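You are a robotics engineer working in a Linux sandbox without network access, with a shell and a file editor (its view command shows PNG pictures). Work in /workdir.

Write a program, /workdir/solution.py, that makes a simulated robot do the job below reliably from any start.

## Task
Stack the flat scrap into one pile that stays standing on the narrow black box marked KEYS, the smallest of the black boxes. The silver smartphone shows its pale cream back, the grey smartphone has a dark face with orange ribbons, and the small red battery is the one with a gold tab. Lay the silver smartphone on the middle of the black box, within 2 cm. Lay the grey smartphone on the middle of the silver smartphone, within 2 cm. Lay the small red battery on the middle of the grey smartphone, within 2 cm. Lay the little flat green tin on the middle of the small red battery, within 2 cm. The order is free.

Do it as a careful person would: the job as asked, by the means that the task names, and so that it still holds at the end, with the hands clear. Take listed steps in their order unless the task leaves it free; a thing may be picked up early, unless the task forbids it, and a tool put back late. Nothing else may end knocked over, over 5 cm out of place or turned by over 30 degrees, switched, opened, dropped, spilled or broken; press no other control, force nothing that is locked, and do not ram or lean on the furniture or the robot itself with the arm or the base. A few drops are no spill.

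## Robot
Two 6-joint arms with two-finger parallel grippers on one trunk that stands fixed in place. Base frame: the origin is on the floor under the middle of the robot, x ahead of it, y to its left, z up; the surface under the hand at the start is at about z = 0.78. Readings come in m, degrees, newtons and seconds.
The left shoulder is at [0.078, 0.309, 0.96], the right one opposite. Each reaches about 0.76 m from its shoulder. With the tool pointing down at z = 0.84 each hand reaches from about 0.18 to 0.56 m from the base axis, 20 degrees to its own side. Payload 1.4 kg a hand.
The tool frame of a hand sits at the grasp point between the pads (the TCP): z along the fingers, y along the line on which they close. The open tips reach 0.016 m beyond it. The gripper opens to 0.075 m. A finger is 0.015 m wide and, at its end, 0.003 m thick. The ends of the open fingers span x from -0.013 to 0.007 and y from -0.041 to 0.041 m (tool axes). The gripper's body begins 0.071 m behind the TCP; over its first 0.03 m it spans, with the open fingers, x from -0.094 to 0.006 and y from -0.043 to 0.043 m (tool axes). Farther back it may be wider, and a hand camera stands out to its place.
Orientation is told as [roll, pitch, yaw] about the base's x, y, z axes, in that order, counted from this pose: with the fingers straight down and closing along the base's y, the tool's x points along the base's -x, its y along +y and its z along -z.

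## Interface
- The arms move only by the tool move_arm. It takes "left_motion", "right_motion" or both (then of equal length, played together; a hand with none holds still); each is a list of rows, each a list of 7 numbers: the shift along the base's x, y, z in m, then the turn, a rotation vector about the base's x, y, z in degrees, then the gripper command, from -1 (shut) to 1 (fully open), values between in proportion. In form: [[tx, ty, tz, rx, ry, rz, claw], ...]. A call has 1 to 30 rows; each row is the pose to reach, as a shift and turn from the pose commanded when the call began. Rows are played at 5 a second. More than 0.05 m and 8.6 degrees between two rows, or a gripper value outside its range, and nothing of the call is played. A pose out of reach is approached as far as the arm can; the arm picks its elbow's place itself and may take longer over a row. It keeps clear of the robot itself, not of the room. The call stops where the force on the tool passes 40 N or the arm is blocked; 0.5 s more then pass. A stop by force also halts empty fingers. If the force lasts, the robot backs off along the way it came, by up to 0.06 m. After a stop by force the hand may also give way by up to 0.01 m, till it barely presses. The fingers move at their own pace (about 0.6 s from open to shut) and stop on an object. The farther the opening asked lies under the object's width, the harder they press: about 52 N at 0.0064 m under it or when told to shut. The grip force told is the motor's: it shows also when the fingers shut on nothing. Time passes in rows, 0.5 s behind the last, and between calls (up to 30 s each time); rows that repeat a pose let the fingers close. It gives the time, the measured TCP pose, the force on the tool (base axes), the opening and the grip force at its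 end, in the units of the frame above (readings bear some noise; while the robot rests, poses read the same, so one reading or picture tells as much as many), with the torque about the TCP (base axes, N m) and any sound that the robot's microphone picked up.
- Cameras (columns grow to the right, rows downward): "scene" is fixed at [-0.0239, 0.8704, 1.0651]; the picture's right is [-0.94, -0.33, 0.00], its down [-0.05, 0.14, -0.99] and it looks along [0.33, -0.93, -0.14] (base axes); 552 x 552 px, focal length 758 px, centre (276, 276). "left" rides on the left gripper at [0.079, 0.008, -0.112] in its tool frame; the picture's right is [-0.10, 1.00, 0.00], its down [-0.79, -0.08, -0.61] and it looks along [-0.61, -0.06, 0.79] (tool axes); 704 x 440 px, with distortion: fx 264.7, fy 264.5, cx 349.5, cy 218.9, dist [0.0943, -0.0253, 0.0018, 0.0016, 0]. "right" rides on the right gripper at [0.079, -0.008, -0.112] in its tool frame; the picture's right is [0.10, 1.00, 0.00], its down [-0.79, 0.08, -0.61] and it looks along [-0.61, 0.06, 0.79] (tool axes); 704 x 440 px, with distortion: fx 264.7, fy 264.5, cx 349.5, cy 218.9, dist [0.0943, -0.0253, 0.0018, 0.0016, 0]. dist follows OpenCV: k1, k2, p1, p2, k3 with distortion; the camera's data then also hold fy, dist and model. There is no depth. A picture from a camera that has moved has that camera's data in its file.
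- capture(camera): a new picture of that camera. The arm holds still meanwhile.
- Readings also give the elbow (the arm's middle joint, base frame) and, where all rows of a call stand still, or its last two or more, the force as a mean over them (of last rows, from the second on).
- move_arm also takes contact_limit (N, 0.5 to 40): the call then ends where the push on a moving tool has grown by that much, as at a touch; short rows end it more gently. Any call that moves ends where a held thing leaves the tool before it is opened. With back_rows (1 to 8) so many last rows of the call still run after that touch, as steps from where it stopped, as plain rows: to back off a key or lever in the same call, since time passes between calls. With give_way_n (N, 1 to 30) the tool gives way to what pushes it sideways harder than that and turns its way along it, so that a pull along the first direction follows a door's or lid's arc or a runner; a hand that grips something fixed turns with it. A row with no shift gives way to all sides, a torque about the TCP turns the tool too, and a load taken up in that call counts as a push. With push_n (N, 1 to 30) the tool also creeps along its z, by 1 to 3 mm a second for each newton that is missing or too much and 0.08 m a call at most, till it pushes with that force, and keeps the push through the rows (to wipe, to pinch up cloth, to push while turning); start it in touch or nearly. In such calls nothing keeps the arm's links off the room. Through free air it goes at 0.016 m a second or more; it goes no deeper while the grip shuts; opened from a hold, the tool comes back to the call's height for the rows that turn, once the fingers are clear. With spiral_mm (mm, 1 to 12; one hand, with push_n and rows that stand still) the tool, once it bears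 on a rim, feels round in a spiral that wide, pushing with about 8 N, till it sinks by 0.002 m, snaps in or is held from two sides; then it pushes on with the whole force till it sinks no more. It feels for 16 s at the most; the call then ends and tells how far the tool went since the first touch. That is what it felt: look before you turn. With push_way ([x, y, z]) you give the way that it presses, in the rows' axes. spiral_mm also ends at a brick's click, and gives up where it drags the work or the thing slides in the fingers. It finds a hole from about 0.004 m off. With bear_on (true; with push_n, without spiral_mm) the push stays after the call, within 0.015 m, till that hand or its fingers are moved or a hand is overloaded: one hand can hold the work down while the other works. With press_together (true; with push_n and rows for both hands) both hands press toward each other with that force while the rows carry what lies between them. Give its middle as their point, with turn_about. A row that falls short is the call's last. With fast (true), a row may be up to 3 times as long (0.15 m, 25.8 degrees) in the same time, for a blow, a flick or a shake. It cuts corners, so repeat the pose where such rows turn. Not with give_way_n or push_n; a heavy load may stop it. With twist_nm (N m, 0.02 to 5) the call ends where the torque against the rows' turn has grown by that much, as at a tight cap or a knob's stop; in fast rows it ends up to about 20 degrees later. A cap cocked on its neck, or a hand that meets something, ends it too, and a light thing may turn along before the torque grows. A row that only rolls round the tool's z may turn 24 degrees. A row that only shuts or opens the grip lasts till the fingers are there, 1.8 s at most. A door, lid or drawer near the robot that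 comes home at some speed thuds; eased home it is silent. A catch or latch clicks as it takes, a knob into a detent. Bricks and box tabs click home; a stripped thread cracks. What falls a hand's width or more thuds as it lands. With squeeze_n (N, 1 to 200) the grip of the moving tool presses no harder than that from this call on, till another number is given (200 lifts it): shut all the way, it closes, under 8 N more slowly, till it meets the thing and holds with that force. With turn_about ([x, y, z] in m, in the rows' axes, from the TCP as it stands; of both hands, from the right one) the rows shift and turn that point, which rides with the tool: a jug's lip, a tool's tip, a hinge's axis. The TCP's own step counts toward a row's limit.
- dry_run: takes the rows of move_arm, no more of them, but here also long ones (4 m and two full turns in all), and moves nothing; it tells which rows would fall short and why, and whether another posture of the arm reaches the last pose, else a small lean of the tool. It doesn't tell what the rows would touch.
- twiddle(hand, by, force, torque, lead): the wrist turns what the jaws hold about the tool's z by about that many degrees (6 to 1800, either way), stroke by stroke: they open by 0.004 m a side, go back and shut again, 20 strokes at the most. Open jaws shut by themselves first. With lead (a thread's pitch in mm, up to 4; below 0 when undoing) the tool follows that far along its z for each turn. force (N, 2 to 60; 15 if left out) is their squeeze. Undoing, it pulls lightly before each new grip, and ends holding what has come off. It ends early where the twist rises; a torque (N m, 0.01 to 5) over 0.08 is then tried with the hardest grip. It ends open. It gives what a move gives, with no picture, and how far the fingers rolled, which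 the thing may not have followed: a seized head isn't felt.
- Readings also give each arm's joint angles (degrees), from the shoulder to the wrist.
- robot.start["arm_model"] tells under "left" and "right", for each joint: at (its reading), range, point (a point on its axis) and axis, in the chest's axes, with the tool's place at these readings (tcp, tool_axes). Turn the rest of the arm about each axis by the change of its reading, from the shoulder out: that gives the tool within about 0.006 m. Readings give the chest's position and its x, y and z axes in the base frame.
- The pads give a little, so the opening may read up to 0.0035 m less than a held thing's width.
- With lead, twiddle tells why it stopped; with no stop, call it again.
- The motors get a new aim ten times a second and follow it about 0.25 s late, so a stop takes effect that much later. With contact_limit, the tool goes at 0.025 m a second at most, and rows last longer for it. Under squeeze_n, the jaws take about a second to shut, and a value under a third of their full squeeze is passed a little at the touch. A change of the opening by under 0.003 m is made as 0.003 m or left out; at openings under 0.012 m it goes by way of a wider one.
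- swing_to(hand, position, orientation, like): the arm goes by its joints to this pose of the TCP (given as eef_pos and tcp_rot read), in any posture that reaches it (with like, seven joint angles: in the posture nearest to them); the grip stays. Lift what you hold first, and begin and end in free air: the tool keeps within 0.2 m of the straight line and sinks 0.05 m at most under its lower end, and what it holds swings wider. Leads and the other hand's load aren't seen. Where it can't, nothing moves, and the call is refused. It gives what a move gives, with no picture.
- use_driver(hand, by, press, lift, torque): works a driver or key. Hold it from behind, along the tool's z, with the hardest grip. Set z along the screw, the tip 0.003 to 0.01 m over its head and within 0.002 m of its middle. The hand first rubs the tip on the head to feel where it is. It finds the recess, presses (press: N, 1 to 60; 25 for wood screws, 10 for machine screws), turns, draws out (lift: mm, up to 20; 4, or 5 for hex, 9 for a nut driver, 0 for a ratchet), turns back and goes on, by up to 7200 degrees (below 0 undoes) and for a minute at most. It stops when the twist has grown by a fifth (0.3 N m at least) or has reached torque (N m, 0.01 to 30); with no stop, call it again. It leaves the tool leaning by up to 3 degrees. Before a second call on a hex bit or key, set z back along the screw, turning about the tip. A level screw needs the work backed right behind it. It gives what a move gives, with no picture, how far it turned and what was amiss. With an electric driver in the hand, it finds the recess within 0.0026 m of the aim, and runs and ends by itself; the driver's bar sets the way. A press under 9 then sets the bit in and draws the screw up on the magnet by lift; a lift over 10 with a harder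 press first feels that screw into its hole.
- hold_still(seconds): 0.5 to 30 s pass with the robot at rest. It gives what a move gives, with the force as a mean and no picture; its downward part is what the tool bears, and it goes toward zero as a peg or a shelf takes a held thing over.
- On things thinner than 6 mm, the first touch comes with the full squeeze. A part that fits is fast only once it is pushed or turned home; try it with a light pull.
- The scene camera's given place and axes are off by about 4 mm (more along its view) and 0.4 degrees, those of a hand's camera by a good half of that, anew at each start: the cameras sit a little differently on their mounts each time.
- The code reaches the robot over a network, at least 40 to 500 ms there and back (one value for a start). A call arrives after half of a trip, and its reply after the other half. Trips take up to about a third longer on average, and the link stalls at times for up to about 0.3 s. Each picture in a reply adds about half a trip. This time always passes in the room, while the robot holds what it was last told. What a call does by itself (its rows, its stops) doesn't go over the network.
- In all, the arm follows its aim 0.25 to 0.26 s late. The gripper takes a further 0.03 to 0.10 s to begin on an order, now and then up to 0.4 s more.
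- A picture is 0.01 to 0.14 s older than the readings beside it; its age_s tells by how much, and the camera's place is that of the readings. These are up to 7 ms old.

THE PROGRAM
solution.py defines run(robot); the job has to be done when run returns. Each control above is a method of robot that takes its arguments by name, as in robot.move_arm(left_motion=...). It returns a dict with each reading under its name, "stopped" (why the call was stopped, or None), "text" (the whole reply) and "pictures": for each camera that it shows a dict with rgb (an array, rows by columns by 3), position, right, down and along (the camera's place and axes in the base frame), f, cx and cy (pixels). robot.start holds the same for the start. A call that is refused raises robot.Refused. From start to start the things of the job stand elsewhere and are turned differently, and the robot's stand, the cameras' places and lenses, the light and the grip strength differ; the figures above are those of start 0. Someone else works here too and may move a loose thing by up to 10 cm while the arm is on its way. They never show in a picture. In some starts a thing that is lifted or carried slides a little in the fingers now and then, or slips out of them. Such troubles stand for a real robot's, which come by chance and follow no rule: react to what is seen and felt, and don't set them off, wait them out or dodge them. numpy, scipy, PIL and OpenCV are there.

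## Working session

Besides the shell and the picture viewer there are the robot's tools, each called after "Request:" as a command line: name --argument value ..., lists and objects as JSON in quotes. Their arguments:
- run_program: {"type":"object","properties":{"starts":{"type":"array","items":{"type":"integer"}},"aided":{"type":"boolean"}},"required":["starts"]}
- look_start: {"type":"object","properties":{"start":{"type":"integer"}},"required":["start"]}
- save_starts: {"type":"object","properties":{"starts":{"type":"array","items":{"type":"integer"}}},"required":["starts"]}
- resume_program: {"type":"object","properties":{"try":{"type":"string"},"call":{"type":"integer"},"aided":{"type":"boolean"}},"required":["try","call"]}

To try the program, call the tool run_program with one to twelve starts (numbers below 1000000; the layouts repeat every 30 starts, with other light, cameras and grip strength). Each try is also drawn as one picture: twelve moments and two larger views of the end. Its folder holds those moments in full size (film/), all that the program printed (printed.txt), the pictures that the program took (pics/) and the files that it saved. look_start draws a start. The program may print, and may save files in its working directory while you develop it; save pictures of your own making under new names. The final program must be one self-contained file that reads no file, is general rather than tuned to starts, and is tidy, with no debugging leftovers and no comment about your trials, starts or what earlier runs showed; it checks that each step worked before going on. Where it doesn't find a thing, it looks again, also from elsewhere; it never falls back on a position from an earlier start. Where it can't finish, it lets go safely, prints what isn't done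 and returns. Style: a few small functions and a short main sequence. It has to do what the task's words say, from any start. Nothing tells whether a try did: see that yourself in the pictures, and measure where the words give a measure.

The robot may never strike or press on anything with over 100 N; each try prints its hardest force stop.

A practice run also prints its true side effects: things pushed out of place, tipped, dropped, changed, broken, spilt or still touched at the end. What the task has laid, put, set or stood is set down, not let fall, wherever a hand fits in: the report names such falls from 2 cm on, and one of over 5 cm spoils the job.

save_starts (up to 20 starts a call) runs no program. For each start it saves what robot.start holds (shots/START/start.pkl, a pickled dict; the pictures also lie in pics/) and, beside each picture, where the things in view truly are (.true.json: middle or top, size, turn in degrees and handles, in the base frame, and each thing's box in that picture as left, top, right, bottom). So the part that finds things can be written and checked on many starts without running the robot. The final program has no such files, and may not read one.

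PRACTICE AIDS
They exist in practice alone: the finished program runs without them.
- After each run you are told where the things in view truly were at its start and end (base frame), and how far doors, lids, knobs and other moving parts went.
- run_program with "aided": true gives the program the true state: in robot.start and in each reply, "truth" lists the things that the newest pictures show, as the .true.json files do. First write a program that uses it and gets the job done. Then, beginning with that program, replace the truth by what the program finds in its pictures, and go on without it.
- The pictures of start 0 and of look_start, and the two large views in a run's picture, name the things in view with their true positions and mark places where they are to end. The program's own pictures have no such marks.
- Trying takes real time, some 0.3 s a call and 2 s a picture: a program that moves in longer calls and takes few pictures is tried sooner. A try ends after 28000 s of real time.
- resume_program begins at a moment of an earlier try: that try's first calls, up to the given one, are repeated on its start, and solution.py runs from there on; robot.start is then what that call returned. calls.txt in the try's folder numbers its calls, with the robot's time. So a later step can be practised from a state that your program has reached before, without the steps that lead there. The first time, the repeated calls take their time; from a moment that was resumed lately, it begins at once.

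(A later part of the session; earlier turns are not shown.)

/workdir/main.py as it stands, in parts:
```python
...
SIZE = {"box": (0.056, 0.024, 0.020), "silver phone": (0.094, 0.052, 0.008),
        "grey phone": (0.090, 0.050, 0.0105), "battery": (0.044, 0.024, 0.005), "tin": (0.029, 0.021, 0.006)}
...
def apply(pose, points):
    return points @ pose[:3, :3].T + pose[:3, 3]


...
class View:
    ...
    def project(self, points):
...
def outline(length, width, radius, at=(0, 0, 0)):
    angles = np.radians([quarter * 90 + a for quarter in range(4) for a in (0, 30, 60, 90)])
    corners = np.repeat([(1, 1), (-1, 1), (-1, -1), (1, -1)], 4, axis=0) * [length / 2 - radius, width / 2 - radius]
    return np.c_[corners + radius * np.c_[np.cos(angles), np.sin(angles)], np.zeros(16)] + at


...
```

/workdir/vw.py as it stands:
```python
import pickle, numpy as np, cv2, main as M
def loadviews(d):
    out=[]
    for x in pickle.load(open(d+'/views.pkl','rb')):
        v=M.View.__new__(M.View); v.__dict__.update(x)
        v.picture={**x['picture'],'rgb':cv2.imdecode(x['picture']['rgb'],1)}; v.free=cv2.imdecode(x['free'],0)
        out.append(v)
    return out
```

View /workdir/runs/008_start0/film.png

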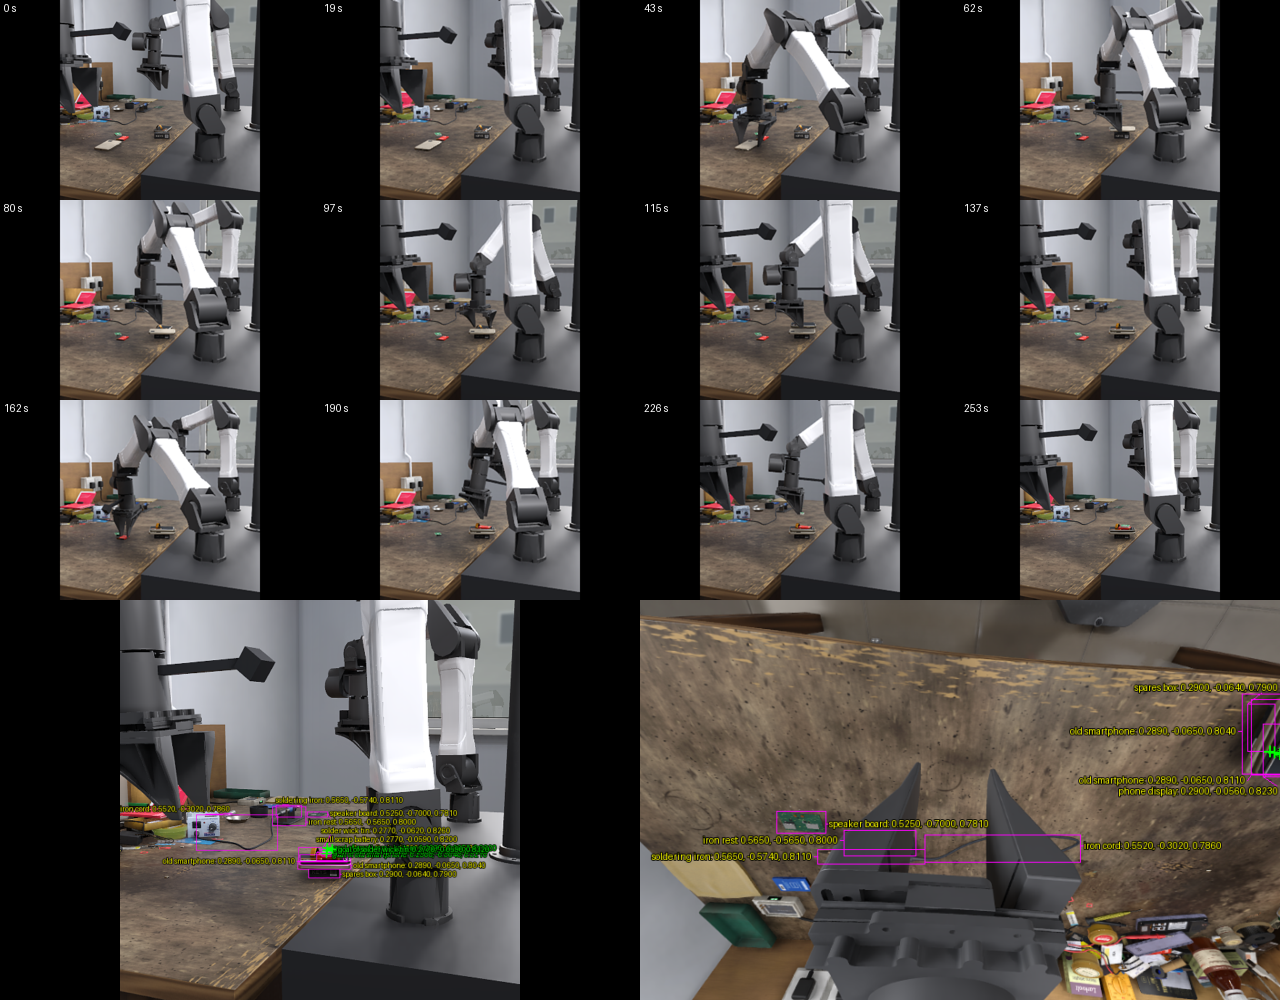

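```bash
cd /workdir && cut -c1-200 runs/008_start0/printed.txt | head -150
```

```text
  #1 t2.0 r move<travel<survey n7 ask[-13.  157.4   9.4] rest[ 0.9 -0.8  0.7  0.3  0.2  0.4] z174.7 F[-3.8, -4.5, -3.7] o0.075 g0.0
  #3 t4.1 r move<travel<survey n6 ask[119.1 -79.2 -10.7] rest[-2.7  2.9  1.4  0.1 -0.1 -0.5] z164.4 F[-5.3, -2.8, -4.2] o0.075 g0.1
  #5 t6.4 r move<travel<survey n7 ask[-137.3 -112.9   18.6] rest[ 5.7 -2.7 -1.8 -0.6 -0.3 -0.2] z182.2 F[2.1, 1.6, 1.5] o0.075 g0.1
  #7 t8.7 r move<travel<park n7 ask[ -25.7 -177.3    1.8] rest[-6.5 -0.2  0.3 -0.3  0.3  0. ] z184.3 F[-2.2, 2.2, -2.7] o0.075 g0.0
  #8 t12.3 l move<travel<survey n15 ask[  43.9 -391.4  -17.6] rest[-1.4 -0.2  0.8 -0.7 -0.1 -0.1] z174.8 F[-4.1, 3.6, -2.8] o0.075 g0.1
  #10 t14.4 l move<travel<survey n6 ask[121.4  80.2 -10.8] rest[-2.8  0.8  1.4  0.5  0.3  0.3] z164.4 F[-5.5, 2.7, -1.8] o0.075 g0.0
  #12 t16.7 l move<travel<survey n7 ask[-137.2  109.2   18.6] rest[ 6.6 -0.5 -5.6  0.4 -0.2 -0.3] z178.4 F[4.3, -1.1, 1.9] o0.075 g0.1
  #14 t19.2 l move<travel<park n8 ask[-26.6 180.5   5.6] rest[-4.7 -0.3  3.3  0.4  0.   0.4] z187.3 F[-4.2, -3.3, -2.7] o0.075 g0.1
FIND box 6 [ 296.7  -67.9  800.  -161.3    0.     0. ]
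FIND silver phone 6 [427.5  92.  788.  -88.8   0.    0. ]
FIND grey phone 6 [ 329.2 -171.8  790.5  -92.4    0.     0. ]
FIND battery 6 [423.   -4.5 785.  -89.3   0.    0. ]
FIND tin 6 [466.9 -43.7 786.  -45.8   0.    0. ]
PICK silver phone left [0. 0. 0.] strain 0
  #15 t31.6 l move<travel<pick n15 ask[ 146.7 -333.7 -116. ] rest[ 1.8 -0.4  4.1  2.4  2.5  0.5] z79.4 F[-5.9, 3.4, -0.5] o0.0679 g0.1
LOOK #16 specks 1193 change[ 2.7  4.   1.9 -0.4  0.3 -0. ] err[ 8.2  8.   5.6  2.3 -0.1  3. ] tipz 81.3
  FIT confirm<pick<run silver phone s=0.89 own-frame change[-0.1  0.5  0.   0.   0.  -0.1] at[428.   92.1 788.  -88.9   0.    0. ]
  #17 t33.7 l move<settle<pick n5 ask[ -4.   -3.5 -46. ] rest[ 0.4  1.8 -5.   0.9  0.7 -0.5] z30.1 F[3.1, -1.6, 0.5] o0.0679 g0.0
  #18 t34.7 l move<settle<pick n2 ask[-0.4 -1.8  5. ] rest[-1.   1.7 -3.9  0.7  0.5 -0. ] z31.2 F[0.5, -0.3, -1.2] o0.0679 g0.0
  #19 t35.7 l move<settle<pick n2 ask[ 1.  -1.7  3.9] rest[ 0.3 -0.3 -1.1 -0.  -0.1 -0. ] z33.9 F[5.7, -3.2, -2.8] o0.0679 g0.0
LOOK #20 specks 760 change[-1.2  1.5 -1.7  0.2  0.4  0.1] err[7.  9.5 3.9 2.4 0.2 3. ] tipz 32.3
  FIT confirm<pick<run silver phone s=0.89 own-frame change[-0.  -0.1  0.   0.   0.   0. ] at[427.9  92.1 788.  -88.9   0.    0. ]
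  #21 t37.3 l move<settle<pick n3 ask[  0.8  -1.2 -17.2] rest[ 3.6 -2.1 10.5 -0.8 -1.3 -0.1] z25.4 F[1.4, 0.4, 1.5] o0.0679 g0.1
  #22 t38.3 l move<settle<pick n2 ask[ -3.6   2.1 -10.5] rest[ 0.3 -0.8  1.9 -0.2 -0.4 -0.1] z16.9 F[0.4, 0.2, 1.9] o0.0679 g0.1
  #23 t39.3 l move<settle<pick n2 ask[-0.3  0.8 -1.9] rest[-1.8  1.2 -3.1  0.1  0.4  0. ] z12.0 F[-2.6, 1.5, -0.9] o0.0679 g0.0
  #24 t40.2 l move<settle<pick n2 ask[ 1.8 -1.2  3.1] rest[-1.7  0.5 -1.9  0.1  0.4 -0.1] z13.2 F[-2.5, 2.1, -0.5] o0.0679 g0.1
LOOK #25 specks 585 change[ 0.4 -0.4  0.9 -0.1 -0.2 -0. ] err[7.4 9.1 4.9 2.4 0.1 3. ] tipz 14.1
  FIT confirm<pick<run silver phone s=0.88 own-frame change[-0.  -0.1  0.   0.   0.  -0.1] at[427.8  92.1 788.  -89.    0.    0. ]
  #26 t41.8 l move<touch_down<pick n3 ask[ 1.3 -0.1 -5.1] rest[-0.5 -0.1  2.5  0.2  0.3  0.1] z11.5 F[-3.4, 3.5, 1.0] o0.0679 g0.0
  #27 t43.0 l move<touch_down<pick n3 ask[ 0.5  0.1 -5.5] rest[ 2.8 -1.5 -0.5 -0.3 -0.5  0.1] z5.4 F[3.7, -2.7, 0.3] o0.0679 g0.2
  #28 t44.0 l move<touch_down<pick n2 ask[-2.8  1.5 -1.5] rest[ 0.7 -1.4 -0.  -0.1 -0.2 -0.1] z4.0 F[-3.8, 3.1, 1.6] o0.0679 g0.1
  #29 t45.0 l touch_down<pick<run n2 ask[ 0.  0. -2.] rest[ 0.5 -0.2  1.8 -0.1 -0.1  0. ] z3.8 F[-4.1, 3.8, 2.4] o0.0679 g0.0
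  #30 t46.0 l touch_down<pick<run n2 ask[ 0.  0. -2.] rest[0.1 0.3 2.  0.  0.  0. ] z3.8 F[-1.0, 1.1, 3.0] o0.0679 g0.1
LOOK #31 specks 511 change[-0.4 -0.2  0.3 -0.1  0.  -0. ] err[7.  8.9 5.2 2.3 0.1 3. ] tipz 4.1
  FIT confirm<pick<run silver phone s=0.86 own-frame change[ 0.  -0.1  0.   0.   0.  -0. ] at[427.7  92.1 788.  -89.    0.    0. ]
  #32 t48.4 l set_opening<pick<run n6 ask[0. 0. 0.] rest[-0.5  0.  -0.1 -0.   0.1  0.1] z4.0 F[1.3, 0.2, 2.5] o0.0513 g51.9
LOOK #33 specks 555 change[-0.3 -0.   0.1  0.1  0.  -0. ] err[6.7 8.9 5.3 2.4 0.1 3. ] tipz 4.0
  FIT confirm<pick<run silver phone s=0.87 own-frame change[-0.  -1.1  0.   0.   0.  -0.2] at[426.5  92.1 788.  -89.2   0.    0. ]
  #34 t50.4 l move<pick<run n5 ask[ 0.  0. 20.] rest[ -6.7   4.  -15.9   1.1   1.7  -0.1] z8.3 F[-0.6, 0.6, -3.1] o0.0513 g51.8
LOOK #35 specks 568 change[ 0.9 -0.1 -0.7 -0.1 -0.1  0. ] err[ 7.6  8.8  4.6  2.3 -0.   3. ] tipz 7.6
  FIT check_hold<pick<run silver phone s=0.88 own-frame change[ 0.2  0.2 -1.  -0.9 -1.2  0.1] at[420.6  96.1 790.5 -89.2  -0.2  -2.5]
  #36 t52.3 l move<travel<place n4 ask[ 0.   0.  36.9] rest[ 1.3  0.  -1.   0.   0.   0. ] z43.5 F[0.5, 0.7, -2.9] o0.0513 g52.2
  #37 t56.3 l move<travel<place n17 ask[-118.1  -82.     1.2] rest[ 3.1 -1.1  3.3  4.9 -1.5 -0.2] z47.5 F[1.0, -1.1, -1.5] o0.0513 g51.4
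LOOK #38 specks 1468 change[ 0.6 -5.  -2.9  0.5 -0.8 -0. ] err[ 8.1  3.9  1.7  2.8 -0.8  3. ] tipz 44.6
  FIT check_hold<place<run silver phone s=0.81 own-frame change[-0.4 -1.  -0.2  1.  -0.2 -0.2] at[306.6   2.1 828.4  18.1  -4.    5.3]
  FIT confirm<place<run box s=0.75 own-frame change[ 0.2 -0.4  0.   0.   0.   0.2] at[ 296.4  -67.6  800.  -161.1    0.     0. ]
  #39 t58.3 l move<travel<place n4 ask[ -9.7 -69.6  -0.5] rest[ 1.5  0.8  6.7 -0.5 -1.6 -0.1] z51.0 F[-2.4, 4.9, -1.5] o0.0513 g52.1
  #40 t59.3 l move<settle<place n2 ask[-1.5 -0.8 -9.2] rest[-0.9  0.1 -0.6  0.2  0.1  0.3] z41.4 F[-3.1, 5.2, -1.1] o0.0513 g51.7
LOOK #41 specks 1118 change[ 2.2  0.4 -1.2  0.3 -0.2  0. ] err[10.4  4.3  0.5  3.1 -1.   3. ] tipz 40.2
  FIT check_hold<place<run silver phone s=0.86 own-frame change[-0.3 -1.  -0.  -0.8 -0.9 -0.3] at[297.8 -68.1 824.1  18.8  -1.1  -0.3]
  #42 t60.9 l move<settle<place n2 ask[-1.4 -0.5 -3.2] rest[ 1.5 -2.5  2.3 -0.3 -0.2  0.2] z39.3 F[1.6, -0.8, -0.3] o0.0513 g51.8
  #43 t61.8 l move<settle<place n2 ask[-1.5  2.5 -2.3] rest[-0.7  0.8 -2.5  0.2  0.2  0. ] z34.5 F[-0.3, 0.9, -0.6] o0.0513 g51.7
  #44 t62.8 l move<settle<place n2 ask[ 0.7 -0.8  2.5] rest[-0.5  0.8 -2.6  0.1  0.2  0.1] z34.4 F[-1.2, 0.6, 0.0] o0.0513 g51.7
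  #45 t63.8 l move<settle<place n2 ask[ 0.5 -0.8  2.6] rest[-1.2  0.8 -2.2  0.2  0.2  0. ] z34.8 F[-2.3, 2.8, -2.2] o0.0513 g51.7
LOOK #46 specks 993 change[ 0.1  0.2 -0.3 -0.   0.1  0.1] err[10.5  4.5  0.3  3.1 -0.9  3.1] tipz 34.6
  FIT check_hold<place<run silver phone s=0.83 own-frame change[-0.2 -1.  -0.1 -0.6 -1.  -0.3] at[295.4 -67.6 818.4  18.6  -0.7  -0.3]
  #47 t65.3 l move<touch_down<place n2 ask[ 1.1 -1.1 -1.5] rest[-0.3  0.6  1.5  0.1  0.2 -0.1] z34.5 F[-1.9, 1.7, -1.5] o0.0513 g51.5
  #48 t66.5 l move<touch_down<place n3 ask[ 0.3 -0.6 -4.5] rest[ 2.1 -2.1  3.5 -0.6 -0.4 -0. ] z33.5 F[2.1, -1.7, -0.1] o0.0513 g51.8
  #49 t67.7 l move<touch_down<place n3 ask[-2.1  2.1 -5.5] rest[-0.3  0.4  1.9 -0.2 -0.  -0.1] z29.9 F[-1.0, 0.4, 0.4] o0.0513 g51.8
  #50 t68.6 l touch_down<place<run n2 ask[ 0.  0. -2.] rest[-0.1 -0.5  1.4 -0.2 -0.1 -0. ] z29.3 F[1.8, -1.1, 0.7] o0.0513 g51.6
  #51 t69.6 l touch_down<place<run n2 ask[ 0.  0. -2.] rest[0.7 0.  0.8 0.  0.  0. ] z28.1 F[-0.3, 0.6, -0.3] o0.0513 g52.1
  #52 t70.6 l touch_down<place<run n2 ask[ 0.  0. -2.] rest[ 0.2 -0.7  0.4 -0.1 -0.1 -0. ] z26.5 F[0.2, 0.6, 1.1] o0.0513 g52.6
  #53 t71.5 l touch_down<place<run n2 ask[ 0.  0. -2.] rest[-0.6  0.8 -0.5  0.1  0.   0. ] z24.0 F[0.2, 0.2, 1.6] o0.0513 g52.0
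  #54 t72.5 l touch_down<place<run n2 ask[ 0.  0. -2.] rest[-0.3 -0.2  1.8  0.   0.   0. ] z23.8 F[0.0, 0.5, 1.5] o0.0513 g51.9
  #55 t73.5 l touch_down<place<run n2 ask[ 0.  0. -2.] rest[-0.1 -0.2  1.8 -0.1  0.1  0. ] z23.6 F[-0.7, 0.9, 2.6] o0.0513 g51.2
LOOK #56 specks 838 change[-0.3  0.5  0.4  0.1  0.  -0. ] err[10.2  5.   0.7  3.2 -0.9  3.1] tipz 24.1
  FIT check_hold<place<run silver phone s=0.83 own-frame change[-0.1 -1.1  0.  -0.6 -0.5 -0.3] at[295.9 -68.7 808.1  18.4  -0.5  -1. ]
  #57 t76.1 l set_opening<place<run n6 ask[0. 0. 0.] rest[-0.2 -0.4 -1.3  0.1 -0.1 -0. ] z22.7 F[-0.5, 1.3, 1.3] o0.0742 g0.0
  #58 t77.5 l move<travel<place n4 ask[ 0.   0.  40.3] rest[ -1.8   2.8 -14.6   1.    1.    0. ] z48.5 F[-0.2, 1.2, -1.7] o0.0742 g0.1
  #59 t78.4 l move<travel<place n2 ask[ 1.8 -2.8 14.6] rest[ 0.6 -0.4  2.  -0.2 -0.1 -0. ] z65.0 F[2.9, -3.6, -1.9] o0.0742 g0.1
  #60 t79.6 l move<travel<place n2 ask[-0.6  0.4 -2. ] rest[ 0.8 -0.5  1.8 -0.2 -0.1 -0. ] z64.8 F[3.4, -2.9, -0.7] o0.0742 g0.0
LOOK #61 specks 1518 change[-0.  -0.5 -0.6 -0.   0.1  0. ] err[10.1  4.5  0.1  3.2 -0.8  3.1] tipz 64.3
  FIT confirm<place<run silver phone s=0.91 own-frame change[-1.  -0.8  0.   0.   0.  -0.2] at[295.8 -68.7 808.   18.6   0.    0. ]
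PICK grey phone right [180.   0.   0.] strain 0
  #62 t81.6 l move<travel<park n4 ask[ 0.   0.  35.7] rest[-1.6  1.6 -2.2  0.3  0.1 -0.1] z97.8 F[0.2, 0.6, -1.4] o0.0742 g0.1
  #63 t85.8 l move<travel<park n18 ask[-17.4 484.9  86.2] rest[ 0.6 -4.1  7.9 -0.6  0.3  0.2] z191.9 F[-2.8, -2.2, -2.4] o0.0742 g0.0
  #64 t89.4 r move<travel<pick n15 ask[  53.7  242.8 -113.8] rest[-0.4  0.6  0.6 -2.1 -3.4 -0.4] z75.9 F[-1.6, -3.0, 0.1] o0.066 g0.0
LOOK #65 specks 979 change[ 2.1 -5.9  1.6 -0.4 -0.4 -0. ] err[ 4.1  1.8  6.2  0.7 -3.8 -1.3] tipz 77.6
  FIT confirm<pick<run grey phone s=0.72 own-frame change[-0.2 -0.1  0.   0.   0.   0. ] at[ 329.1 -171.6  790.5  -92.3    0.     0. ]
  #66 t91.5 r move<settle<pick n5 ask[ -1.7   5.5 -42.3] rest[ 3.6  1.8  1.3 -0.1 -0.8  0.5] z36.3 F[-1.6, 0.3, 0.8] o0.066 g0.1
  #67 t92.4 r move<settle<pick n2 ask[-3.6 -1.8 -1.3] rest[ 1.5  0.4  0.1 -0.  -0.3  0.5] z35.1 F[0.6, 0.2, 0.2] o0.066 g0.0
  #68 t93.4 r move<settle<pick n2 ask[-1.5 -0.4 -0.1] rest[-1.5 -1.3 -1.8 -0.1  0.3  0. ] z33.2 F[-1.6, -0.3, 0.5] o0.066 g0.0
  #69 t94.4 r move<settle<pick n2 ask[1.5 1.3 1.8] rest[-1.7 -1.5 -1.3 -0.1  0.4  0. ] z33.7 F[-1.7, -1.8, -0.2] o0.066 g0.0
LOOK #70 specks 510 change[ 0.9  0.6 -1.  -0.3 -0.   0.4] err[ 5.   2.3  5.2  0.5 -3.8 -0.9] tipz 32.7
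  FIT confirm<pick<run grey phone s=0.75 own-frame change[-0.1  0.   0.   0.   0.   0. ] at[ 329.2 -171.5  790.5  -92.3    0.     0. ]
  #71 t96.0 r move<settle<pick n3 ask[  0.8   1.  -17.7] rest[ 4.1  2.1  4.4  0.4 -0.6  0.3] z19.3 F[-0.7, 0.3, 1.8] o0.066 g0.0
  #72 t97.0 r move<settle<pick n2 ask[-4.1 -2.1 -4.4] rest[-0.3  0.   0.2  0.2 -0.2  0.2] z15.2 F[0.5, -0.4, 1.6] o0.066 g0.1
LOOK #73 specks 393 change[ 0.1 -0.3  0.2 -0.   0.1 -0.1] err[ 5.1  2.1  5.4  0.5 -3.7 -1. ] tipz 15.3
  FIT confirm<pick<run grey phone s=0.74 own-frame change[0.1 0.  0.  0.  0.  0. ] at[ 329.2 -171.6  790.5  -92.2    0.     0. ]
  #74 t98.5 r move<touch_down<pick n3 ask[ 0.2  0.2 -6.4] rest[-1.5 -1.  -0.7 -0.2  0.4 -0.1] z8.3 F[-1.4, -0.4, 1.5] o0.066 g0.0
  #75 t99.5 r move<touch_down<pick n2 ask[ 1.5  1.  -2.3] rest[ 0.4  0.6 -0.   0.  -0.  -0.3] z6.0 F[-0.7, 0.1, 1.9] o0.066 g0.1
  #76 t100.5 r move<touch_down<pick n2 ask[-0.4 -0.6 -2. ] rest[ 0.9  0.7  0.5  0.  -0.  -0.3] z4.5 F[1.1, 0.7, 2.1] o0.066 g0.1
  #77 t101.4 r touch_down<pick<run n2 ask[ 0.  0. -2.] rest[ 0.1 -0.2  2.   0.   0.   0. ] z4.5 F[0.4, 1.1, 3.5] o0.066 g0.0
  #78 t102.5 r touch_down<pick<run n2 ask[ 0.  0. -2.] rest[ 0.1 -0.1  1.9  0.   0.   0. ] z4.4 F[-2.0, -0.1, 5.1] o0.066 g0.1
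LOOK #79 specks 312 change[-0.2  0.5 -0.3 -0.  -0.   0. ] err[ 5.   2.6  5.   0.5 -3.8 -1. ] tipz 4.0
  FIT confirm<pick<run grey phone s=0.74 own-frame change[ 0.1 -0.1  0.   0.   0.   0.1] at[ 329.1 -171.7  790.5  -92.1    0.     0. ]
  #80 t104.8 r set_opening<pick<run n6 ask[0. 0. 0.] rest[-0.2  0.   0.   0.   0.1 -0.1] z4.0 F[-0.6, 0.1, 6.9] o0.0495 g52.2
LOOK #81 specks 328 change[-0.   0.1  0.1 -0.  -0.   0. ] err[ 4.9  2.6  5.1  0.4 -3.8 -1. ] tipz 4.1
  FIT confirm<pick<run grey phone s=0.76 own-frame change[ 0.4  2.6  0.   0.   0.  -1.5] at[ 331.6 -172.1  790.5  -93.6    0.     0. ]
  #82 t106.8 r move<pick<run n5 ask[ 0.  0. 20.] rest[ -4.5  -2.3 -13.   -0.3   0.8  -0. ] z11.2 F[1.1, 1.1, -1.4] o0.0495 g52.3
LOOK #83 specks 369 change[ 0.3 -0.3 -0.2 -0.  -0.   0. ] err[ 5.2  2.3  4.9  0.4 -3.8 -0.9] tipz 11.0
  FIT check_hold<pick<run grey phone s=0.78 own-frame change[-1.2 -0.7 -1.5  3.8 -0.7 -0. ] at[ 326.7 -173.6  795.8  -93.7   -1.     3. ]
  #84 t108.7 r move<travel<place n4 ask[ 0.  0. 37.] rest[-0.9 -0.3 -0.4 -0.1  0.1  0.1] z47.6 F[1.0, 0.7, -3.4] o0.0493 g51.2
  #85 t111.5 r move<travel<place n11 ask[25.4 49.9  0.5] rest[ 1.3  1.7  4.5  3.2 -2.4  0.8] z52.2 F[-0.9, 0.5, -1.8] o0.0493 g52.2
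LOOK #86 specks 1295 change[-1.3  4.1 -0.9 -0.   0.3 -0. ] err[ 4.   6.5  4.   0.4 -3.4 -1. ] tipz 51.3
  FIT check_hold<place<run grey phone s=0.77 own-frame change[-1.4  0.4 -1.7  1.5  0.8 -0.1] at[ 349.5 -118.   836.1 -160.9    3.8   -0.8]
  FIT confirm<place<run silver phone s=0.92 own-frame change[-0.2 -0.4  0.   0.   0.   0.4] at[295.7 -69.2 808.   19.    0.    0. ]
  #87 t113.5 r move<travel<place n4 ask[-52.   49.5  -3.6] rest[ 2.2  0.4  1.6  0.8 -0.7 -0.6] z49.5 F[-0.6, -1.3, -0.5] o0.0493 g51.2
  #88 t114.5 r move<settle<place n2 ask[-2.2 -0.4  0.5] rest[-1.  -2.1 -1.4 -0.4  0.4 -0.5] z48.8 F[-0.4, -1.8, -1.9] o0.0493 g51.2
  #89 t115.5 r move<settle<place n2 ask[1.  2.1 1.4] rest[ 0.8  0.1  0.3 -0.2  0.2 -0.3] z50.4 F[-3.5, -3.1, -0.8] o0.0493 g51.3
LOOK #90 specks 1201 change[-1.   0.9 -1.2  0.6 -0.1 -0.3] err[ 3.   7.3  2.8  1.  -3.5 -1.3] tipz 49.2
  FIT check_hold<place<run grey phone s=0.79 own-frame change[-1.3  0.3 -1.1  3.5 -0.4 -0.5] at[ 296.8  -68.1  834.5 -162.    -0.3    3. ]
  #91 t117.1 r move<settle<place n2 ask[ 0.2 -0.9 -4.1] rest[ 0.7  1.4  2.5  0.4 -0.3 -0.1] z47.6 F[-0.6, 0.2, -0.3] o0.0493 g51.0
  #92 t118.0 r move<settle<place n2 ask[-0.7 -1.4 -2.5] rest[ 0.1  0.3  0.8 -0.  -0.1 -0.1] z45.9 F[0.4, -0.5, 0.4] o0.0493 g51.3
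LOOK #93 specks 1161 change[-0.2 -0.1 -0.   0.   0.1 -0. ] err[ 2.8  7.3  2.8  1.  -3.5 -1.3] tipz 45.9
  FIT check_hold<place<run grey phone s=0.79 own-frame change[-1.5 -0.2 -1.1  2.9 -0.4 -0.5] at[ 296.9  -68.3  831.2 -161.5   -0.4    3. ]
  #94 t119.8 r move<touch_down<place n3 ask[ 0.1 -0.2 -4.8] rest[-0.5  0.2 -0.4 -0.  -0.  -0.1] z40.7 F[0.9, -1.6, -0.9] o0.0493 g51.6
  #95 t120.8 r move<touch_down<place n2 ask[ 0.5 -0.2 -2.6] rest[-0.5 -0.5 -0.8 -0.4  0.2  0.4] z37.3 F[-1.4, -1.7, -0.3] o0.0493 g51.0
  #96 t121.8 r move<touch_down<place n2 ask[ 0.5  0.5 -1.2] rest[ 0.8  0.6  0.7 -0.  -0.1  0.3] z36.8 F[-0.2, -0.4, 1.3] o0.0493 g51.3
  #97 t122.8 r touch_down<place<run n2 ask[ 0.  0. -2.] rest[ 0.3  0.2  0.5  0.  -0.1  0. ] z35.3 F[0.3, -0.1, 0.2] o0.0493 g52.0
  #98 t123.7 r touch_down<place<run n2 ask[ 0.  0. -2.] rest[ 0.3 -0.2 -0.5 -0.   0.1 -0. ] z32.8 F[-0.6, -0.9, 0.1] o0.0493 g51.9
  #99 t124.7 r touch_down<place<run n2 ask[ 0.  0. -2.] rest[-0.1  0.4  1.5  0.  -0.1  0. ] z32.3 F[0.4, -0.3, 1.9] o0.0493 g51.3
  #100 t125.7 r touch_down<place<run n2 ask[ 0.  0. -2.] rest[-0.1  0.1  1.9  0.   0.   0. ] z32.2 F[0.1, -0.2, 2.4] o0.0493 g51.3
LOOK #101 specks 934 change[-0.2  0.1  0.2 -0.  -0.   0.1] err[ 2.6  7.3  3.   1.  -3.5 -1.2] tipz 32.3
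  FIT check_hold<place<run grey phone s=0.79 own-frame change[-1.4  0.1 -1.6  2.9 -0.6 -0.4] at[ 298.1  -67.7  817.2 -161.    -0.4    3. ]
  #102 t128.3 r set_opening<place<run n6 ask[0. 0. 0.] rest[ 0.3  0.  -0.4  0.1  0.   0. ] z31.9 F[-1.3, -1.4, 2.4] o0.0725 g0.1
  #103 t129.6 r move<travel<place n4 ask[ 0.   0.  41.6] rest[ -3.6  -2.7 -10.9  -0.9   0.9  -0. ] z62.8 F[-2.3, -3.2, -2.1] o0.0725 g0.0
  #104 t130.6 r move<travel<place n2 ask[ 3.6  2.7 10.9] rest[ 0.2 -0.3  0.   0.1 -0.1 -0.1] z73.5 F[0.7, 0.3, -2.3] o0.0725 g0.0
  #105 t131.6 r move<travel<place n2 ask[-0.2  0.3 -0. ] rest[ 0.3  0.2  1.7  0.  -0.1  0. ] z75.2 F[-2.3, -1.4, -1.3] o0.0725 g0.2
LOOK #106 specks 1634 change[-0.6  0.1  0.1  0.  -0.   0.1] err[ 2.   7.5  3.1  1.  -3.5 -1.1] tipz 75.3
  FIT confirm<place<run grey phone s=0.78 own-frame change[-2.1 -0.3  0.   0.   0.  -0.1] at[ 297.6  -68.3  818.5 -161.1    0.     0. ]
PICK battery left [  0. -10.   0.] strain 0
  #107 t133.6 r move<travel<park n3 ask[ 0.   0.  24.7] rest[-0.1 -0.1 -1.8 -0.2  0.2 -0. ] z98.3 F[-1.3, -0.2, -3.0] o0.0725 g0.1
  #108 t137.0 r move<travel<park n14 ask[ -19.2 -355.3   85.7] rest[ 1.   3.8  5.7  1.7 -1.   0.2] z189.6 F[-4.4, 2.1, -2.4] o0.0725 g0.1
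  #109 t141.0 l move<travel<pick n17 ask[ 142.3 -419.6 -115.9] rest[ 0.8  3.7  3.2  4.   1.4 -0.1] z78.6 F[-6.1, 4.0, -1.6] o0.0404 g0.1
LOOK #110 specks 1309 change[ 0.1  5.7  3.4 -0.5  0.8  0.1] err[10.2 10.2  3.5  2.7 -0.   3.2] tipz 81.9
  FIT confirm<pick<run battery s=0.83 own-frame change[0.3 0.1 0.  0.  0.  0.2] at[423.1  -4.8 785.  -89.    0.    0. ]
  #111 t143.1 l move<settle<pick n5 ask[ -0.7  -9.6 -46.6] rest[ 1.  -0.5 -6.8  1.   0.4 -0.6] z28.3 F[2.6, -1.3, 0.2] o0.0404 g0.0
  #112 t144.0 l move<settle<pick n2 ask[-1.   0.5  6.8] rest[-1.2  0.5 -4.8  0.5  0.3 -0.2] z30.2 F[3.2, -3.6, -1.4] o0.0404 g0.1
  #113 t145.0 l move<settle<pick n2 ask[ 1.2 -0.5  4.8] rest[-0.5 -1.6  1.6 -0.3 -0.2  0. ] z36.6 F[0.4, 0.5, -1.3] o0.0404 g0.1
  #114 t146.0 l move<settle<pick n2 ask[ 0.5  1.6 -1.6] rest[-0.2  0.1  1.1 -0.2 -0.1  0.1] z36.1 F[0.8, 0.2, -0.5] o0.0404 g0.1
LOOK #115 specks 1114 change[-1.5 -0.2 -1.6  0.   0.2 -0.1] err[8.7 9.9 1.9 2.7 0.2 3.1] tipz 34.5
  FIT confirm<pick<run battery s=0.84 own-frame change[ 0.1 -0.   0.   0.   0.   0. ] at[423.  -5. 785. -89.   0.   0.]
  #116 t147.6 l move<settle<pick n3 ask[  1.6  -0.  -19.5] rest[ 2.7 -3.4 13.7 -1.2 -1.1  0. ] z28.6 F[0.1, 0.1, 2.0] o0.0404 g0.0
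  #117 t148.8 l move<settle<pick n3 ask[ -2.7   3.4 -13.7] rest[-2.2 -0.8 -3.   0.1  0.3 -0.1] z12.0 F[-3.0, 3.7, 0.8] o0.0404 g0.0
  #118 t149.8 l move<settle<pick n2 ask[2.2 0.8 3. ] rest[-1.3  0.7 -2.6  0.1  0.3  0. ] z12.4 F[-3.1, 2.7, 0.5] o0.0404 g0.1
  #119 t150.7 l move<settle<pick n2 ask[ 1.3 -0.7  2.6] rest[ 0.7 -0.4 -1.5 -0.1 -0.1  0. ] z13.5 F[1.5, -2.0, 1.5] o0.0404 g0.0
LOOK #120 specks 875 change[-0.4 -0.5  0.3 -0.1  0.  -0.1] err[8.3 9.4 2.2 2.6 0.2 3. ] tipz 13.8
  FIT confirm<pick<run battery s=0.83 own-frame change[ 0.  -0.   0.   0.   0.   0.2] at[423.   -5.  785.  -88.8   0.    0. ]
  #121 t152.4 l move<touch_down<pick n3 ask[-0.3  0.9 -4.8] rest[-0.2 -0.1  3.2 -0.1  0.  -0.1] z12.2 F[0.1, -1.2, 0.5] o0.0404 g0.1
```

```bash
cd /workdir && cut -c1-200 runs/008_start0/printed.txt | sed -n '150,300p' | grep -v settle; export OMP_NUM_THREADS=1 OPENBLAS_NUM_THREADS=1; cat >> vw.py <<'EOF'
def sheet(d,ns,out,crop=(202,20,502,300),scale=1.5,cols=3,marks=False):
    V={v.n:v for v in loadviews(d)}; ims=[]
    for n in ns:
        v=V[n]; im=v.picture['rgb'][...,::-1].copy()
        x0,y0,x1,y1=crop; im=cv2.resize(im[y0:y1,x0:x1],None,fx=scale,fy=scale,interpolation=cv2.INTER_CUBIC)
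        if marks:
            for name,p0,T,s,w in getattr(v,'fits',[]):
                if w.startswith('find'): continue
                l,wd,h=M.SIZE[name]
                P=v.project(M.apply(T,M.outline(l*1e3,wd*1e3,1)/1000))
                cv2.polylines(im,[((P-[x0,y0]+.5)*scale*16).astype(np.int32)],True,(255,255,0),1,cv2.LINE_AA,4)
        cv2.putText(im,str(n),(4,18),0,0.6,(0,255,255),2); ims.append(im)
    while len(ims)%cols: ims.append(ims[0]*0)
    cv2.imwrite(out,np.vstack([np.hstack(ims[i:i+cols]) for i in range(0,len(ims),cols)]))
EOF
python -c "
from vw import *
print([v.n for v in loadviews('runs/008_start0')])
sheet('runs/008_start0',[33,56,79,81,101,106],'viz/s8a.png')"
```

```text
  #121 t152.4 l move<touch_down<pick n3 ask[-0.3  0.9 -4.8] rest[-0.2 -0.1  3.2 -0.1  0.  -0.1] z12.2 F[0.1, -1.2, 0.5] o0.0404 g0.1
  #122 t153.5 l move<touch_down<pick n3 ask[ 0.2  0.1 -6.2] rest[-0.2  0.3  1.  -0.   0.  -0.2] z7.0 F[-2.2, 1.5, 0.6] o0.0404 g0.0
  #123 t154.5 l move<touch_down<pick n2 ask[ 0.2 -0.3 -3. ] rest[ 1.2 -1.1  2.2 -0.3 -0.4  0.1] z6.2 F[0.1, -0.1, 2.7] o0.0404 g0.1
  #124 t155.5 l touch_down<pick<run n2 ask[ 0.  0. -2.] rest[-0.1  0.5 -0.5  0.1  0.1 -0. ] z3.7 F[0.1, 0.3, 2.1] o0.0404 g0.0
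  #125 t156.5 l touch_down<pick<run n2 ask[ 0.  0. -2.] rest[0.  0.  1.7 0.  0.  0. ] z3.4 F[0.9, -1.6, 3.0] o0.0404 g0.1
  #126 t157.5 l touch_down<pick<run n2 ask[ 0.  0. -2.] rest[0.  0.  1.8 0.  0.  0. ] z3.2 F[1.4, -2.0, 3.0] o0.0404 g0.4
LOOK #127 specks 762 change[ 0.  -0.1  0.4 -0.1 -0.  -0. ] err[8.3 9.4 2.6 2.5 0.2 3. ] tipz 3.7
  FIT confirm<pick<run battery s=0.81 own-frame change[ 0.  -0.1  0.   0.   0.   0.4] at[422.9  -5.  785.  -88.5   0.    0. ]
  #128 t159.9 l set_opening<pick<run n6 ask[0. 0. 0.] rest[-0.9  0.3 -0.3  0.1  0.1 -0. ] z3.4 F[-1.6, 0.4, 2.8] o0.0225 g52.4
LOOK #129 specks 813 change[ 0.1  0.1  0.  -0.   0.   0. ] err[8.4 9.5 2.7 2.5 0.2 3. ] tipz 3.4
  FIT confirm<pick<run battery s=0.75 own-frame change[ 0.  -0.3  0.   0.   0.   0.5] at[422.7  -5.1 785.  -88.    0.    0. ]
  #130 t161.9 l move<pick<run n5 ask[ 0.  0. 20.] rest[ -2.7   2.6 -14.6   0.8   0.9   0. ] z8.9 F[-2.3, 2.0, -1.4] o0.0225 g52.3
LOOK #131 specks 888 change[-0.1 -0.4 -0.4  0.1 -0.  -0. ] err[8.3 9.  2.2 2.6 0.2 3. ] tipz 8.4
  FIT check_hold<pick<run battery s=0.75 own-frame change[-0.7  0.  -0.1  1.3  0.9  0.1] at[419.6  -1.9 789.9 -87.9   1.8   0.4]
  #132 t164.2 l move<travel<place n6 ask[ 0.   0.  64.1] rest[-0.1  0.  -6.1  0.4  0.5 -0.1] z66.4 F[-2.8, 2.4, -2.7] o0.0225 g51.9
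  #133 t165.2 l move<travel<place n2 ask[0.1 0.  6.1] rest[0.5 0.1 0.9 0.1 0.2 0.1] z73.4 F[3.2, -1.8, -1.2] o0.0225 g51.2
  #134 t168.8 l move<travel<place n15 ask[-111.6    4.5   -0.8] rest[ 3.9 -1.3  5.3  4.3 -2.3 -0.3] z77.7 F[4.3, -3.7, -0.4] o0.0225 g52.1
LOOK #135 specks 2475 change[-1.3 -3.8 -0.7 -0.1 -1.   0.2] err[ 7.   5.2  1.5  2.5 -0.8  3.2] tipz 76.9
  FIT check_hold<place<run battery s=0.75 own-frame change[ 0.7 -1.6 -1.3 -1.   0.4 -1.1] at[314.5  -3.6 857.5   2.6  -3.1   3. ]
  FIT confirm<place<run grey phone s=0.78 own-frame change[-0.   0.2  0.   0.   0.   0.5] at[ 297.7  -68.4  818.5 -160.6    0.     0. ]
  #136 t170.9 l move<travel<place n4 ask[-28.3 -66.6  -4.6] rest[-0.2  1.3  7.9 -0.1 -1.1  0.4] z80.3 F[0.9, -2.2, 0.1] o0.0225 g52.3
LOOK #141 specks 1905 change[ 1.1 -0.9 -0.9  0.3 -0.3 -0.2] err[ 8.1  4.3  0.5  2.8 -1.1  3. ] tipz 56.4
  FIT check_hold<place<run battery s=0.66 own-frame change[-2.3 -1.5  2.7 -3.7  1.3 -1.4] at[283.3 -72.  840.7   2.5   1.5  -3.6]
LOOK #145 specks 1835 change[ 0.2  0.2 -0.5 -0.   0.1  0. ] err[ 8.3  4.5  0.   2.7 -1.   3. ] tipz 53.6
  FIT check_hold<place<run battery s=0.64 own-frame change[-2.9 -1.   3.4 -1.5  2.1 -0.9] at[282.1 -70.9 838.7   3.5   2.4  -1.5]
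  #146 t180.0 l move<touch_down<place n2 ask[-0.6 -0.2 -2.7] rest[ 1.  -0.8  2.9 -0.2  0.1 -0. ] z53.8 F[1.5, -2.5, -0.9] o0.0225 g51.7
  #147 t181.2 l move<touch_down<place n3 ask[-1.   0.8 -5.9] rest[ 0.8  0.   1.7  0.1 -0.5 -0.1] z49.6 F[2.5, -3.2, -0.1] o0.0225 g52.1
  #148 t182.2 l move<touch_down<place n2 ask[-0.8 -0.  -3.7] rest[ 0.3  0.9 -0.1 -0.  -0.4  0.2] z45.8 F[0.6, -0.5, -0.7] o0.0225 g52.2
  #149 t183.2 l touch_down<place<run n2 ask[ 0.  0. -2.] rest[ 0.  -0.7  1.9 -0.2 -0.1 -0. ] z45.7 F[0.9, -1.9, -0.5] o0.0225 g52.1
  #150 t184.1 l touch_down<place<run n2 ask[ 0.  0. -2.] rest[ 0.5 -1.3  1.7 -0.3 -0.2 -0.1] z45.4 F[0.5, -1.3, 0.5] o0.0225 g51.8
LOOK #151 specks 1604 change[ 1.3  1.   0.3 -0.  -0.1  0.2] err[ 9.6  5.5  0.3  2.7 -1.1  3.2] tipz 45.7
  FIT check_hold<place<run battery s=0.67 own-frame change[-2.8 -1.4  3.2 -1.5  3.2 -1.9] at[283.9 -71.7 830.5   2.8   2.5  -2.1]
  #152 t186.7 l set_opening<place<run n6 ask[0. 0. 0.] rest[-0.1 -0.1 -0.1  0.   0.   0. ] z45.6 F[-0.6, 0.7, -0.2] o0.0465 g0.1
  #153 t188.0 l move<travel<place n4 ask[ 0.   0.  32.9] rest[-1.3  2.3 -8.2  0.8  0.6  0.1] z70.3 F[-0.5, 1.9, -2.7] o0.0465 g0.0
  #154 t189.0 l move<travel<place n2 ask[ 1.3 -2.3  8.2] rest[-0.2 -0.1  0.2 -0.1  0.1  0.1] z78.7 F[0.6, -1.2, -1.2] o0.0465 g0.0
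  #155 t190.0 l move<travel<place n2 ask[ 0.2  0.1 -0.2] rest[-0.1 -0.1  0.2 -0.2  0.1  0.1] z78.7 F[0.7, 0.3, -2.3] o0.0465 g0.1
LOOK #156 specks 2464 change[-0.3 -0.3 -0.3 -0.   0.  -0. ] err[ 9.3  5.2  0.   2.7 -1.   3.2] tipz 78.4
  FIT confirm<place<run battery s=0.75 own-frame change[ 1.7 -1.9  0.   0.   0.  -0.8] at[286.3 -71.7 823.5   3.7   0.    0. ]
PICK tin right [180.   0.   0.] strain 0.23
  #157 t191.9 l move<travel<park n3 ask[ 0.   0.  21.6] rest[ 0.9 -0.1 -1.1 -0.  -0.  -0. ] z98.9 F[-1.4, 2.5, -2.7] o0.0465 g0.1
  #158 t196.1 l move<travel<park n18 ask[ -6.1 490.   84.1] rest[-1.2 -2.7  7.  -1.4 -0.8  0.5] z190.9 F[-2.6, -2.0, -2.2] o0.0465 g0.1
  #159 t200.8 r move<travel<pick n21 ask[ 184.5  373.9 -114.7] rest[ 1.  -4.   3.  -0.7 -7.1 -1. ] z78.7 F[-3.6, -3.1, 0.2] o0.0374 g0.2
LOOK #160 specks 1564 change[-0.7 -4.7  4.9  0.1 -0.2 -0.2] err[ 1.3  2.7  8.   1.1 -3.7 -1.4] tipz 83.7
  FIT confirm<pick<run tin s=0.82 own-frame change[-0.3 -0.1  0.   0.   0.  -0.7] at[466.6 -43.5 786.  -46.5   0.    0. ]
LOOK #165 specks 913 change[-0.   1.1 -2.1 -0.5 -0.   0.3] err[ 1.3  3.8  5.9  0.6 -3.7 -1. ] tipz 30.1
  FIT confirm<pick<run tin s=0.81 own-frame change[-0.  -0.1  0.   0.   0.   0.2] at[466.6 -43.6 786.  -46.3   0.    0. ]
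LOOK #168 specks 797 change[-0.5  0.6  0.2  0.1  0.   0. ] err[ 0.8  4.4  6.1  0.7 -3.6 -1. ] tipz 14.6
  FIT confirm<pick<run tin s=0.81 own-frame change[0.1 0.  0.  0.  0.  0. ] at[466.6 -43.6 786.  -46.3   0.    0. ]
  #169 t210.6 r move<touch_down<pick n3 ask[ 0.7 -0.6 -5.6] rest[ 1.2  0.2  4.   0.2 -0.4 -0.1] z13.0 F[0.0, 0.3, 1.5] o0.0374 g0.0
  #170 t211.8 r move<touch_down<pick n3 ask[-1.2 -0.2 -7. ] rest[ 0.6 -0.1  1.1  0.2 -0.2 -0.1] z7.1 F[-0.2, 0.3, 1.2] o0.0374 g0.0
  #171 t212.7 r move<touch_down<pick n2 ask[-0.6  0.1 -3.1] rest[-0.4 -0.3 -0.  -0.1  0.3 -0.1] z4.0 F[-3.8, -1.8, 1.9] o0.0374 g0.0
  #172 t213.7 r touch_down<pick<run n2 ask[ 0.  0. -2.] rest[ 0.1 -0.1  1.9  0.   0.   0. ] z3.9 F[-2.1, -1.6, 2.4] o0.0374 g0.0
  #173 t214.7 r touch_down<pick<run n2 ask[ 0.  0. -2.] rest[-0.1  0.   1.9  0.   0.   0. ] z3.8 F[-3.3, -1.3, 4.7] o0.0374 g0.0
LOOK #174 specks 655 change[ 0.4  0.1  0.1 -0.1 -0.1  0. ] err[ 1.3  4.5  6.2  0.6 -3.7 -1. ] tipz 3.9
  FIT confirm<pick<run tin s=0.76 own-frame change[-0.  -0.1  0.   0.   0.   0.6] at[466.6 -43.7 786.  -45.7   0.    0. ]
  #175 t217.1 r set_opening<pick<run n6 ask[0. 0. 0.] rest[ 1.   0.7 -0.1 -0.  -0.1  0.4] z3.8 F[-3.6, -2.1, 3.3] o0.0203 g51.9
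LOOK #176 specks 715 change[ 0.1 -0.1  0.3  0.  -0.  -0. ] err[ 1.4  4.4  6.5  0.7 -3.8 -1. ] tipz 4.1
  FIT confirm<pick<run tin s=0.76 own-frame change[ 0.4  2.7  0.   0.   0.  -2.1] at[468.8 -42.1 786.  -47.8   0.    0. ]
  #177 t219.2 r move<pick<run n5 ask[ 0.  0. 20.] rest[ -5.   -3.9 -17.5  -1.    1.3   0. ] z6.6 F[-1.1, -1.1, -1.4] o0.0203 g51.5
LOOK #178 specks 714 change[ 0.4 -0.  -0.9 -0.1 -0.   0. ] err[ 1.8  4.4  5.7  0.6 -3.8 -0.9] tipz 5.8
  FIT check_hold<pick<run tin s=0.78 own-frame change[-0.2 -0.2 -0.3  6.3  3.7 -1.1] at[463.6 -46.3 787.3 -48.8   3.8   4.6]
  #179 t221.4 r move<travel<place n6 ask[ 0.   0.  66.7] rest[ 0.2  0.1 -4.2 -0.3  0.4  0. ] z68.3 F[-0.4, -0.2, -2.5] o0.0203 g51.8
  #180 t226.0 r move<travel<place n20 ask[-137.5  -91.1    4.2] rest[ 1.3  1.8  7.9  2.6 -5.   0.7] z79.8 F[2.6, 2.3, -0.5] o0.0203 g51.8
LOOK #181 specks 2046 change[ 3.4  1.6 -1.  -0.1  0.4 -0.1] err[ 5.2  6.1  4.6  0.4 -3.4 -1. ] tipz 78.8
  FIT check_hold<place<run tin s=0.83 own-frame change[ 2.5  1.8  4.5  3.3  0.8 -0.6] at[ 325.9 -136.7  865.3 -176.5    5.5    1.1]
  FIT confirm<place<run battery s=0.75 own-frame change[-0.  -0.4  0.   0.   0.   0.3] at[286.3 -72.1 823.5   3.9   0.    0. ]
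  #182 t227.9 r move<travel<place n4 ask[-41.3  63.   -6.8] rest[ 1.2 -2.7  3.7  0.  -1.2 -0.6] z76.1 F[-1.8, -2.3, -0.1] o0.0203 g51.9
LOOK #185 specks 1720 change[-1.4  0.8 -1.3  0.5 -0.1 -0.2] err[ 3.8  6.9  3.4  0.9 -3.5 -1.3] tipz 63.8
  FIT check_hold<place<run tin s=0.71 own-frame change[-0.4  1.1 -2.2 16.1  9.  -3.9] at[ 285.5  -71.2  843.4 -179.1    9.3   15.3]
LOOK #190 specks 1706 change[-0.3  0.9  0.1  0.1 -0.   0.1] err[ 3.4  7.8  3.4  1.  -3.5 -1.1] tipz 60.3
  FIT check_hold<place<run tin s=0.69 own-frame change[-3.1  0.4 -6.5  7.7 12.2 -0.9] at[ 289.7  -71.3  835.7 -176.    12.5    7.7]
  #191 t235.9 r move<touch_down<place n2 ask[-0.2 -0.9 -3.7] rest[-1.3 -1.  -0.4 -0.3  0.2  0.1] z56.3 F[0.6, 0.3, 1.5] o0.0203 g52.6
  #192 t236.9 r move<touch_down<place n2 ask[ 1.3  1.  -2.6] rest[-0.2  0.3 -0.7 -0.2  0.2  0.1] z53.0 F[1.1, 0.5, 1.3] o0.0203 g51.6
  #193 t237.8 r move<touch_down<place n2 ask[ 0.2 -0.3 -1.3] rest[-0.7 -0.3 -1.1 -0.2  0.1  0.1] z50.6 F[1.5, 1.8, 0.6] o0.0203 g52.0
  #194 t238.8 r touch_down<place<run n2 ask[ 0.  0. -2.] rest[-0.2 -0.5  0.8  0.1 -0.1 -0. ] z49.4 F[0.1, 0.5, 0.9] o0.0203 g52.5
  #195 t239.8 r touch_down<place<run n2 ask[ 0.  0. -2.] rest[ 0.9  1.2  1.5  0.1 -0.2 -0. ] z48.8 F[0.1, 0.0, 1.4] o0.0203 g51.7
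  #196 t240.8 r touch_down<place<run n2 ask[ 0.  0. -2.] rest[-0.4 -0.3  0.7  0.1 -0.1 -0. ] z47.5 F[0.5, -0.4, 2.8] o0.0203 g51.5
  #197 t241.7 r touch_down<place<run n2 ask[ 0.  0. -2.] rest[0.  0.  1.8 0.  0.  0. ] z47.3 F[1.2, 1.0, 3.8] o0.0203 g52.0
  #198 t242.7 r touch_down<place<run n2 ask[ 0.  0. -2.] rest[-0.1  0.   1.9  0.   0.   0. ] z47.2 F[0.4, 0.0, 4.5] o0.0203 g52.0
LOOK #199 specks 1418 change[-0.1  0.1 -0.2 -0.   0.   0.1] err[ 3.4  7.9  3.2  1.  -3.4 -1.1] tipz 47.0
  FIT check_hold<place<run tin s=0.69 own-frame change[ 0.7  0.4 -0.4 11.5  6.6  1.2] at[ 285.1  -72.3  828.5 -174.2    6.6   11.5]
  #200 t245.2 r set_opening<place<run n6 ask[0. 0. 0.] rest[ 0.2  0.2 -0.6  0.  -0.1  0.1] z46.4 F[-0.5, 0.5, 3.7] o0.0432 g0.0
  #201 t246.6 r move<travel<place n4 ask[ 0.   0.  38.1] rest[ -2.4  -1.9 -12.   -0.9   1.1  -0.1] z72.7 F[0.1, -1.1, -2.1] o0.0432 g0.2
  #202 t247.6 r move<travel<place n2 ask[ 2.4  1.9 12. ] rest[ 0.  -0.7  0.4  0.   0.  -0.1] z84.9 F[0.0, 0.3, -1.4] o0.0432 g0.0
  #203 t248.6 r move<travel<place n2 ask[ 0.   0.7 -0.4] rest[-0.3 -0.2  0.4  0.  -0.  -0. ] z84.9 F[-0.2, -0.9, -1.0] o0.0432 g0.0
LOOK #204 specks 2079 change[-0.3 -0.5  0.2  0.  -0.  -0. ] err[ 3.   7.5  3.5  1.  -3.5 -1.1] tipz 85.1
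  FIT confirm<place<run tin s=0.72 own-frame change[ 2.4 -6.1  0.   0.   0.   2.4] at[ 283.4  -66.2  829.5 -173.7    0.     0. ]
  #205 t250.0 r move<travel<park n2 ask[ 0.   0.  14.9] rest[ 0.6  0.3 -1.5 -0.   0.  -0. ] z98.5 F[1.2, -0.1, -2.4] o0.0432 g0.1
  #206 t253.4 r move<travel<park n14 ask[  -7.5 -349.8   85.4] rest[ 2.1  2.2  4.5  0.9 -1.   0. ] z188.3 F[-3.2, 2.4, -2.3] o0.0432 g0.0
CPU 38.699745207 calls 206 pictures 50
[2, 4, 6, 9, 11, 13, 16, 20, 25, 31, 33, 35, 38, 41, 46, 56, 61, 65, 70, 73, 79, 81, 83, 86, 90, 93, 101, 106, 110, 115, 120, 127, 129, 131, 135, 141, 145, 151, 156, 160, 165, 168, 174, 176, 178, 181, 185, 190, 199, 204]
```

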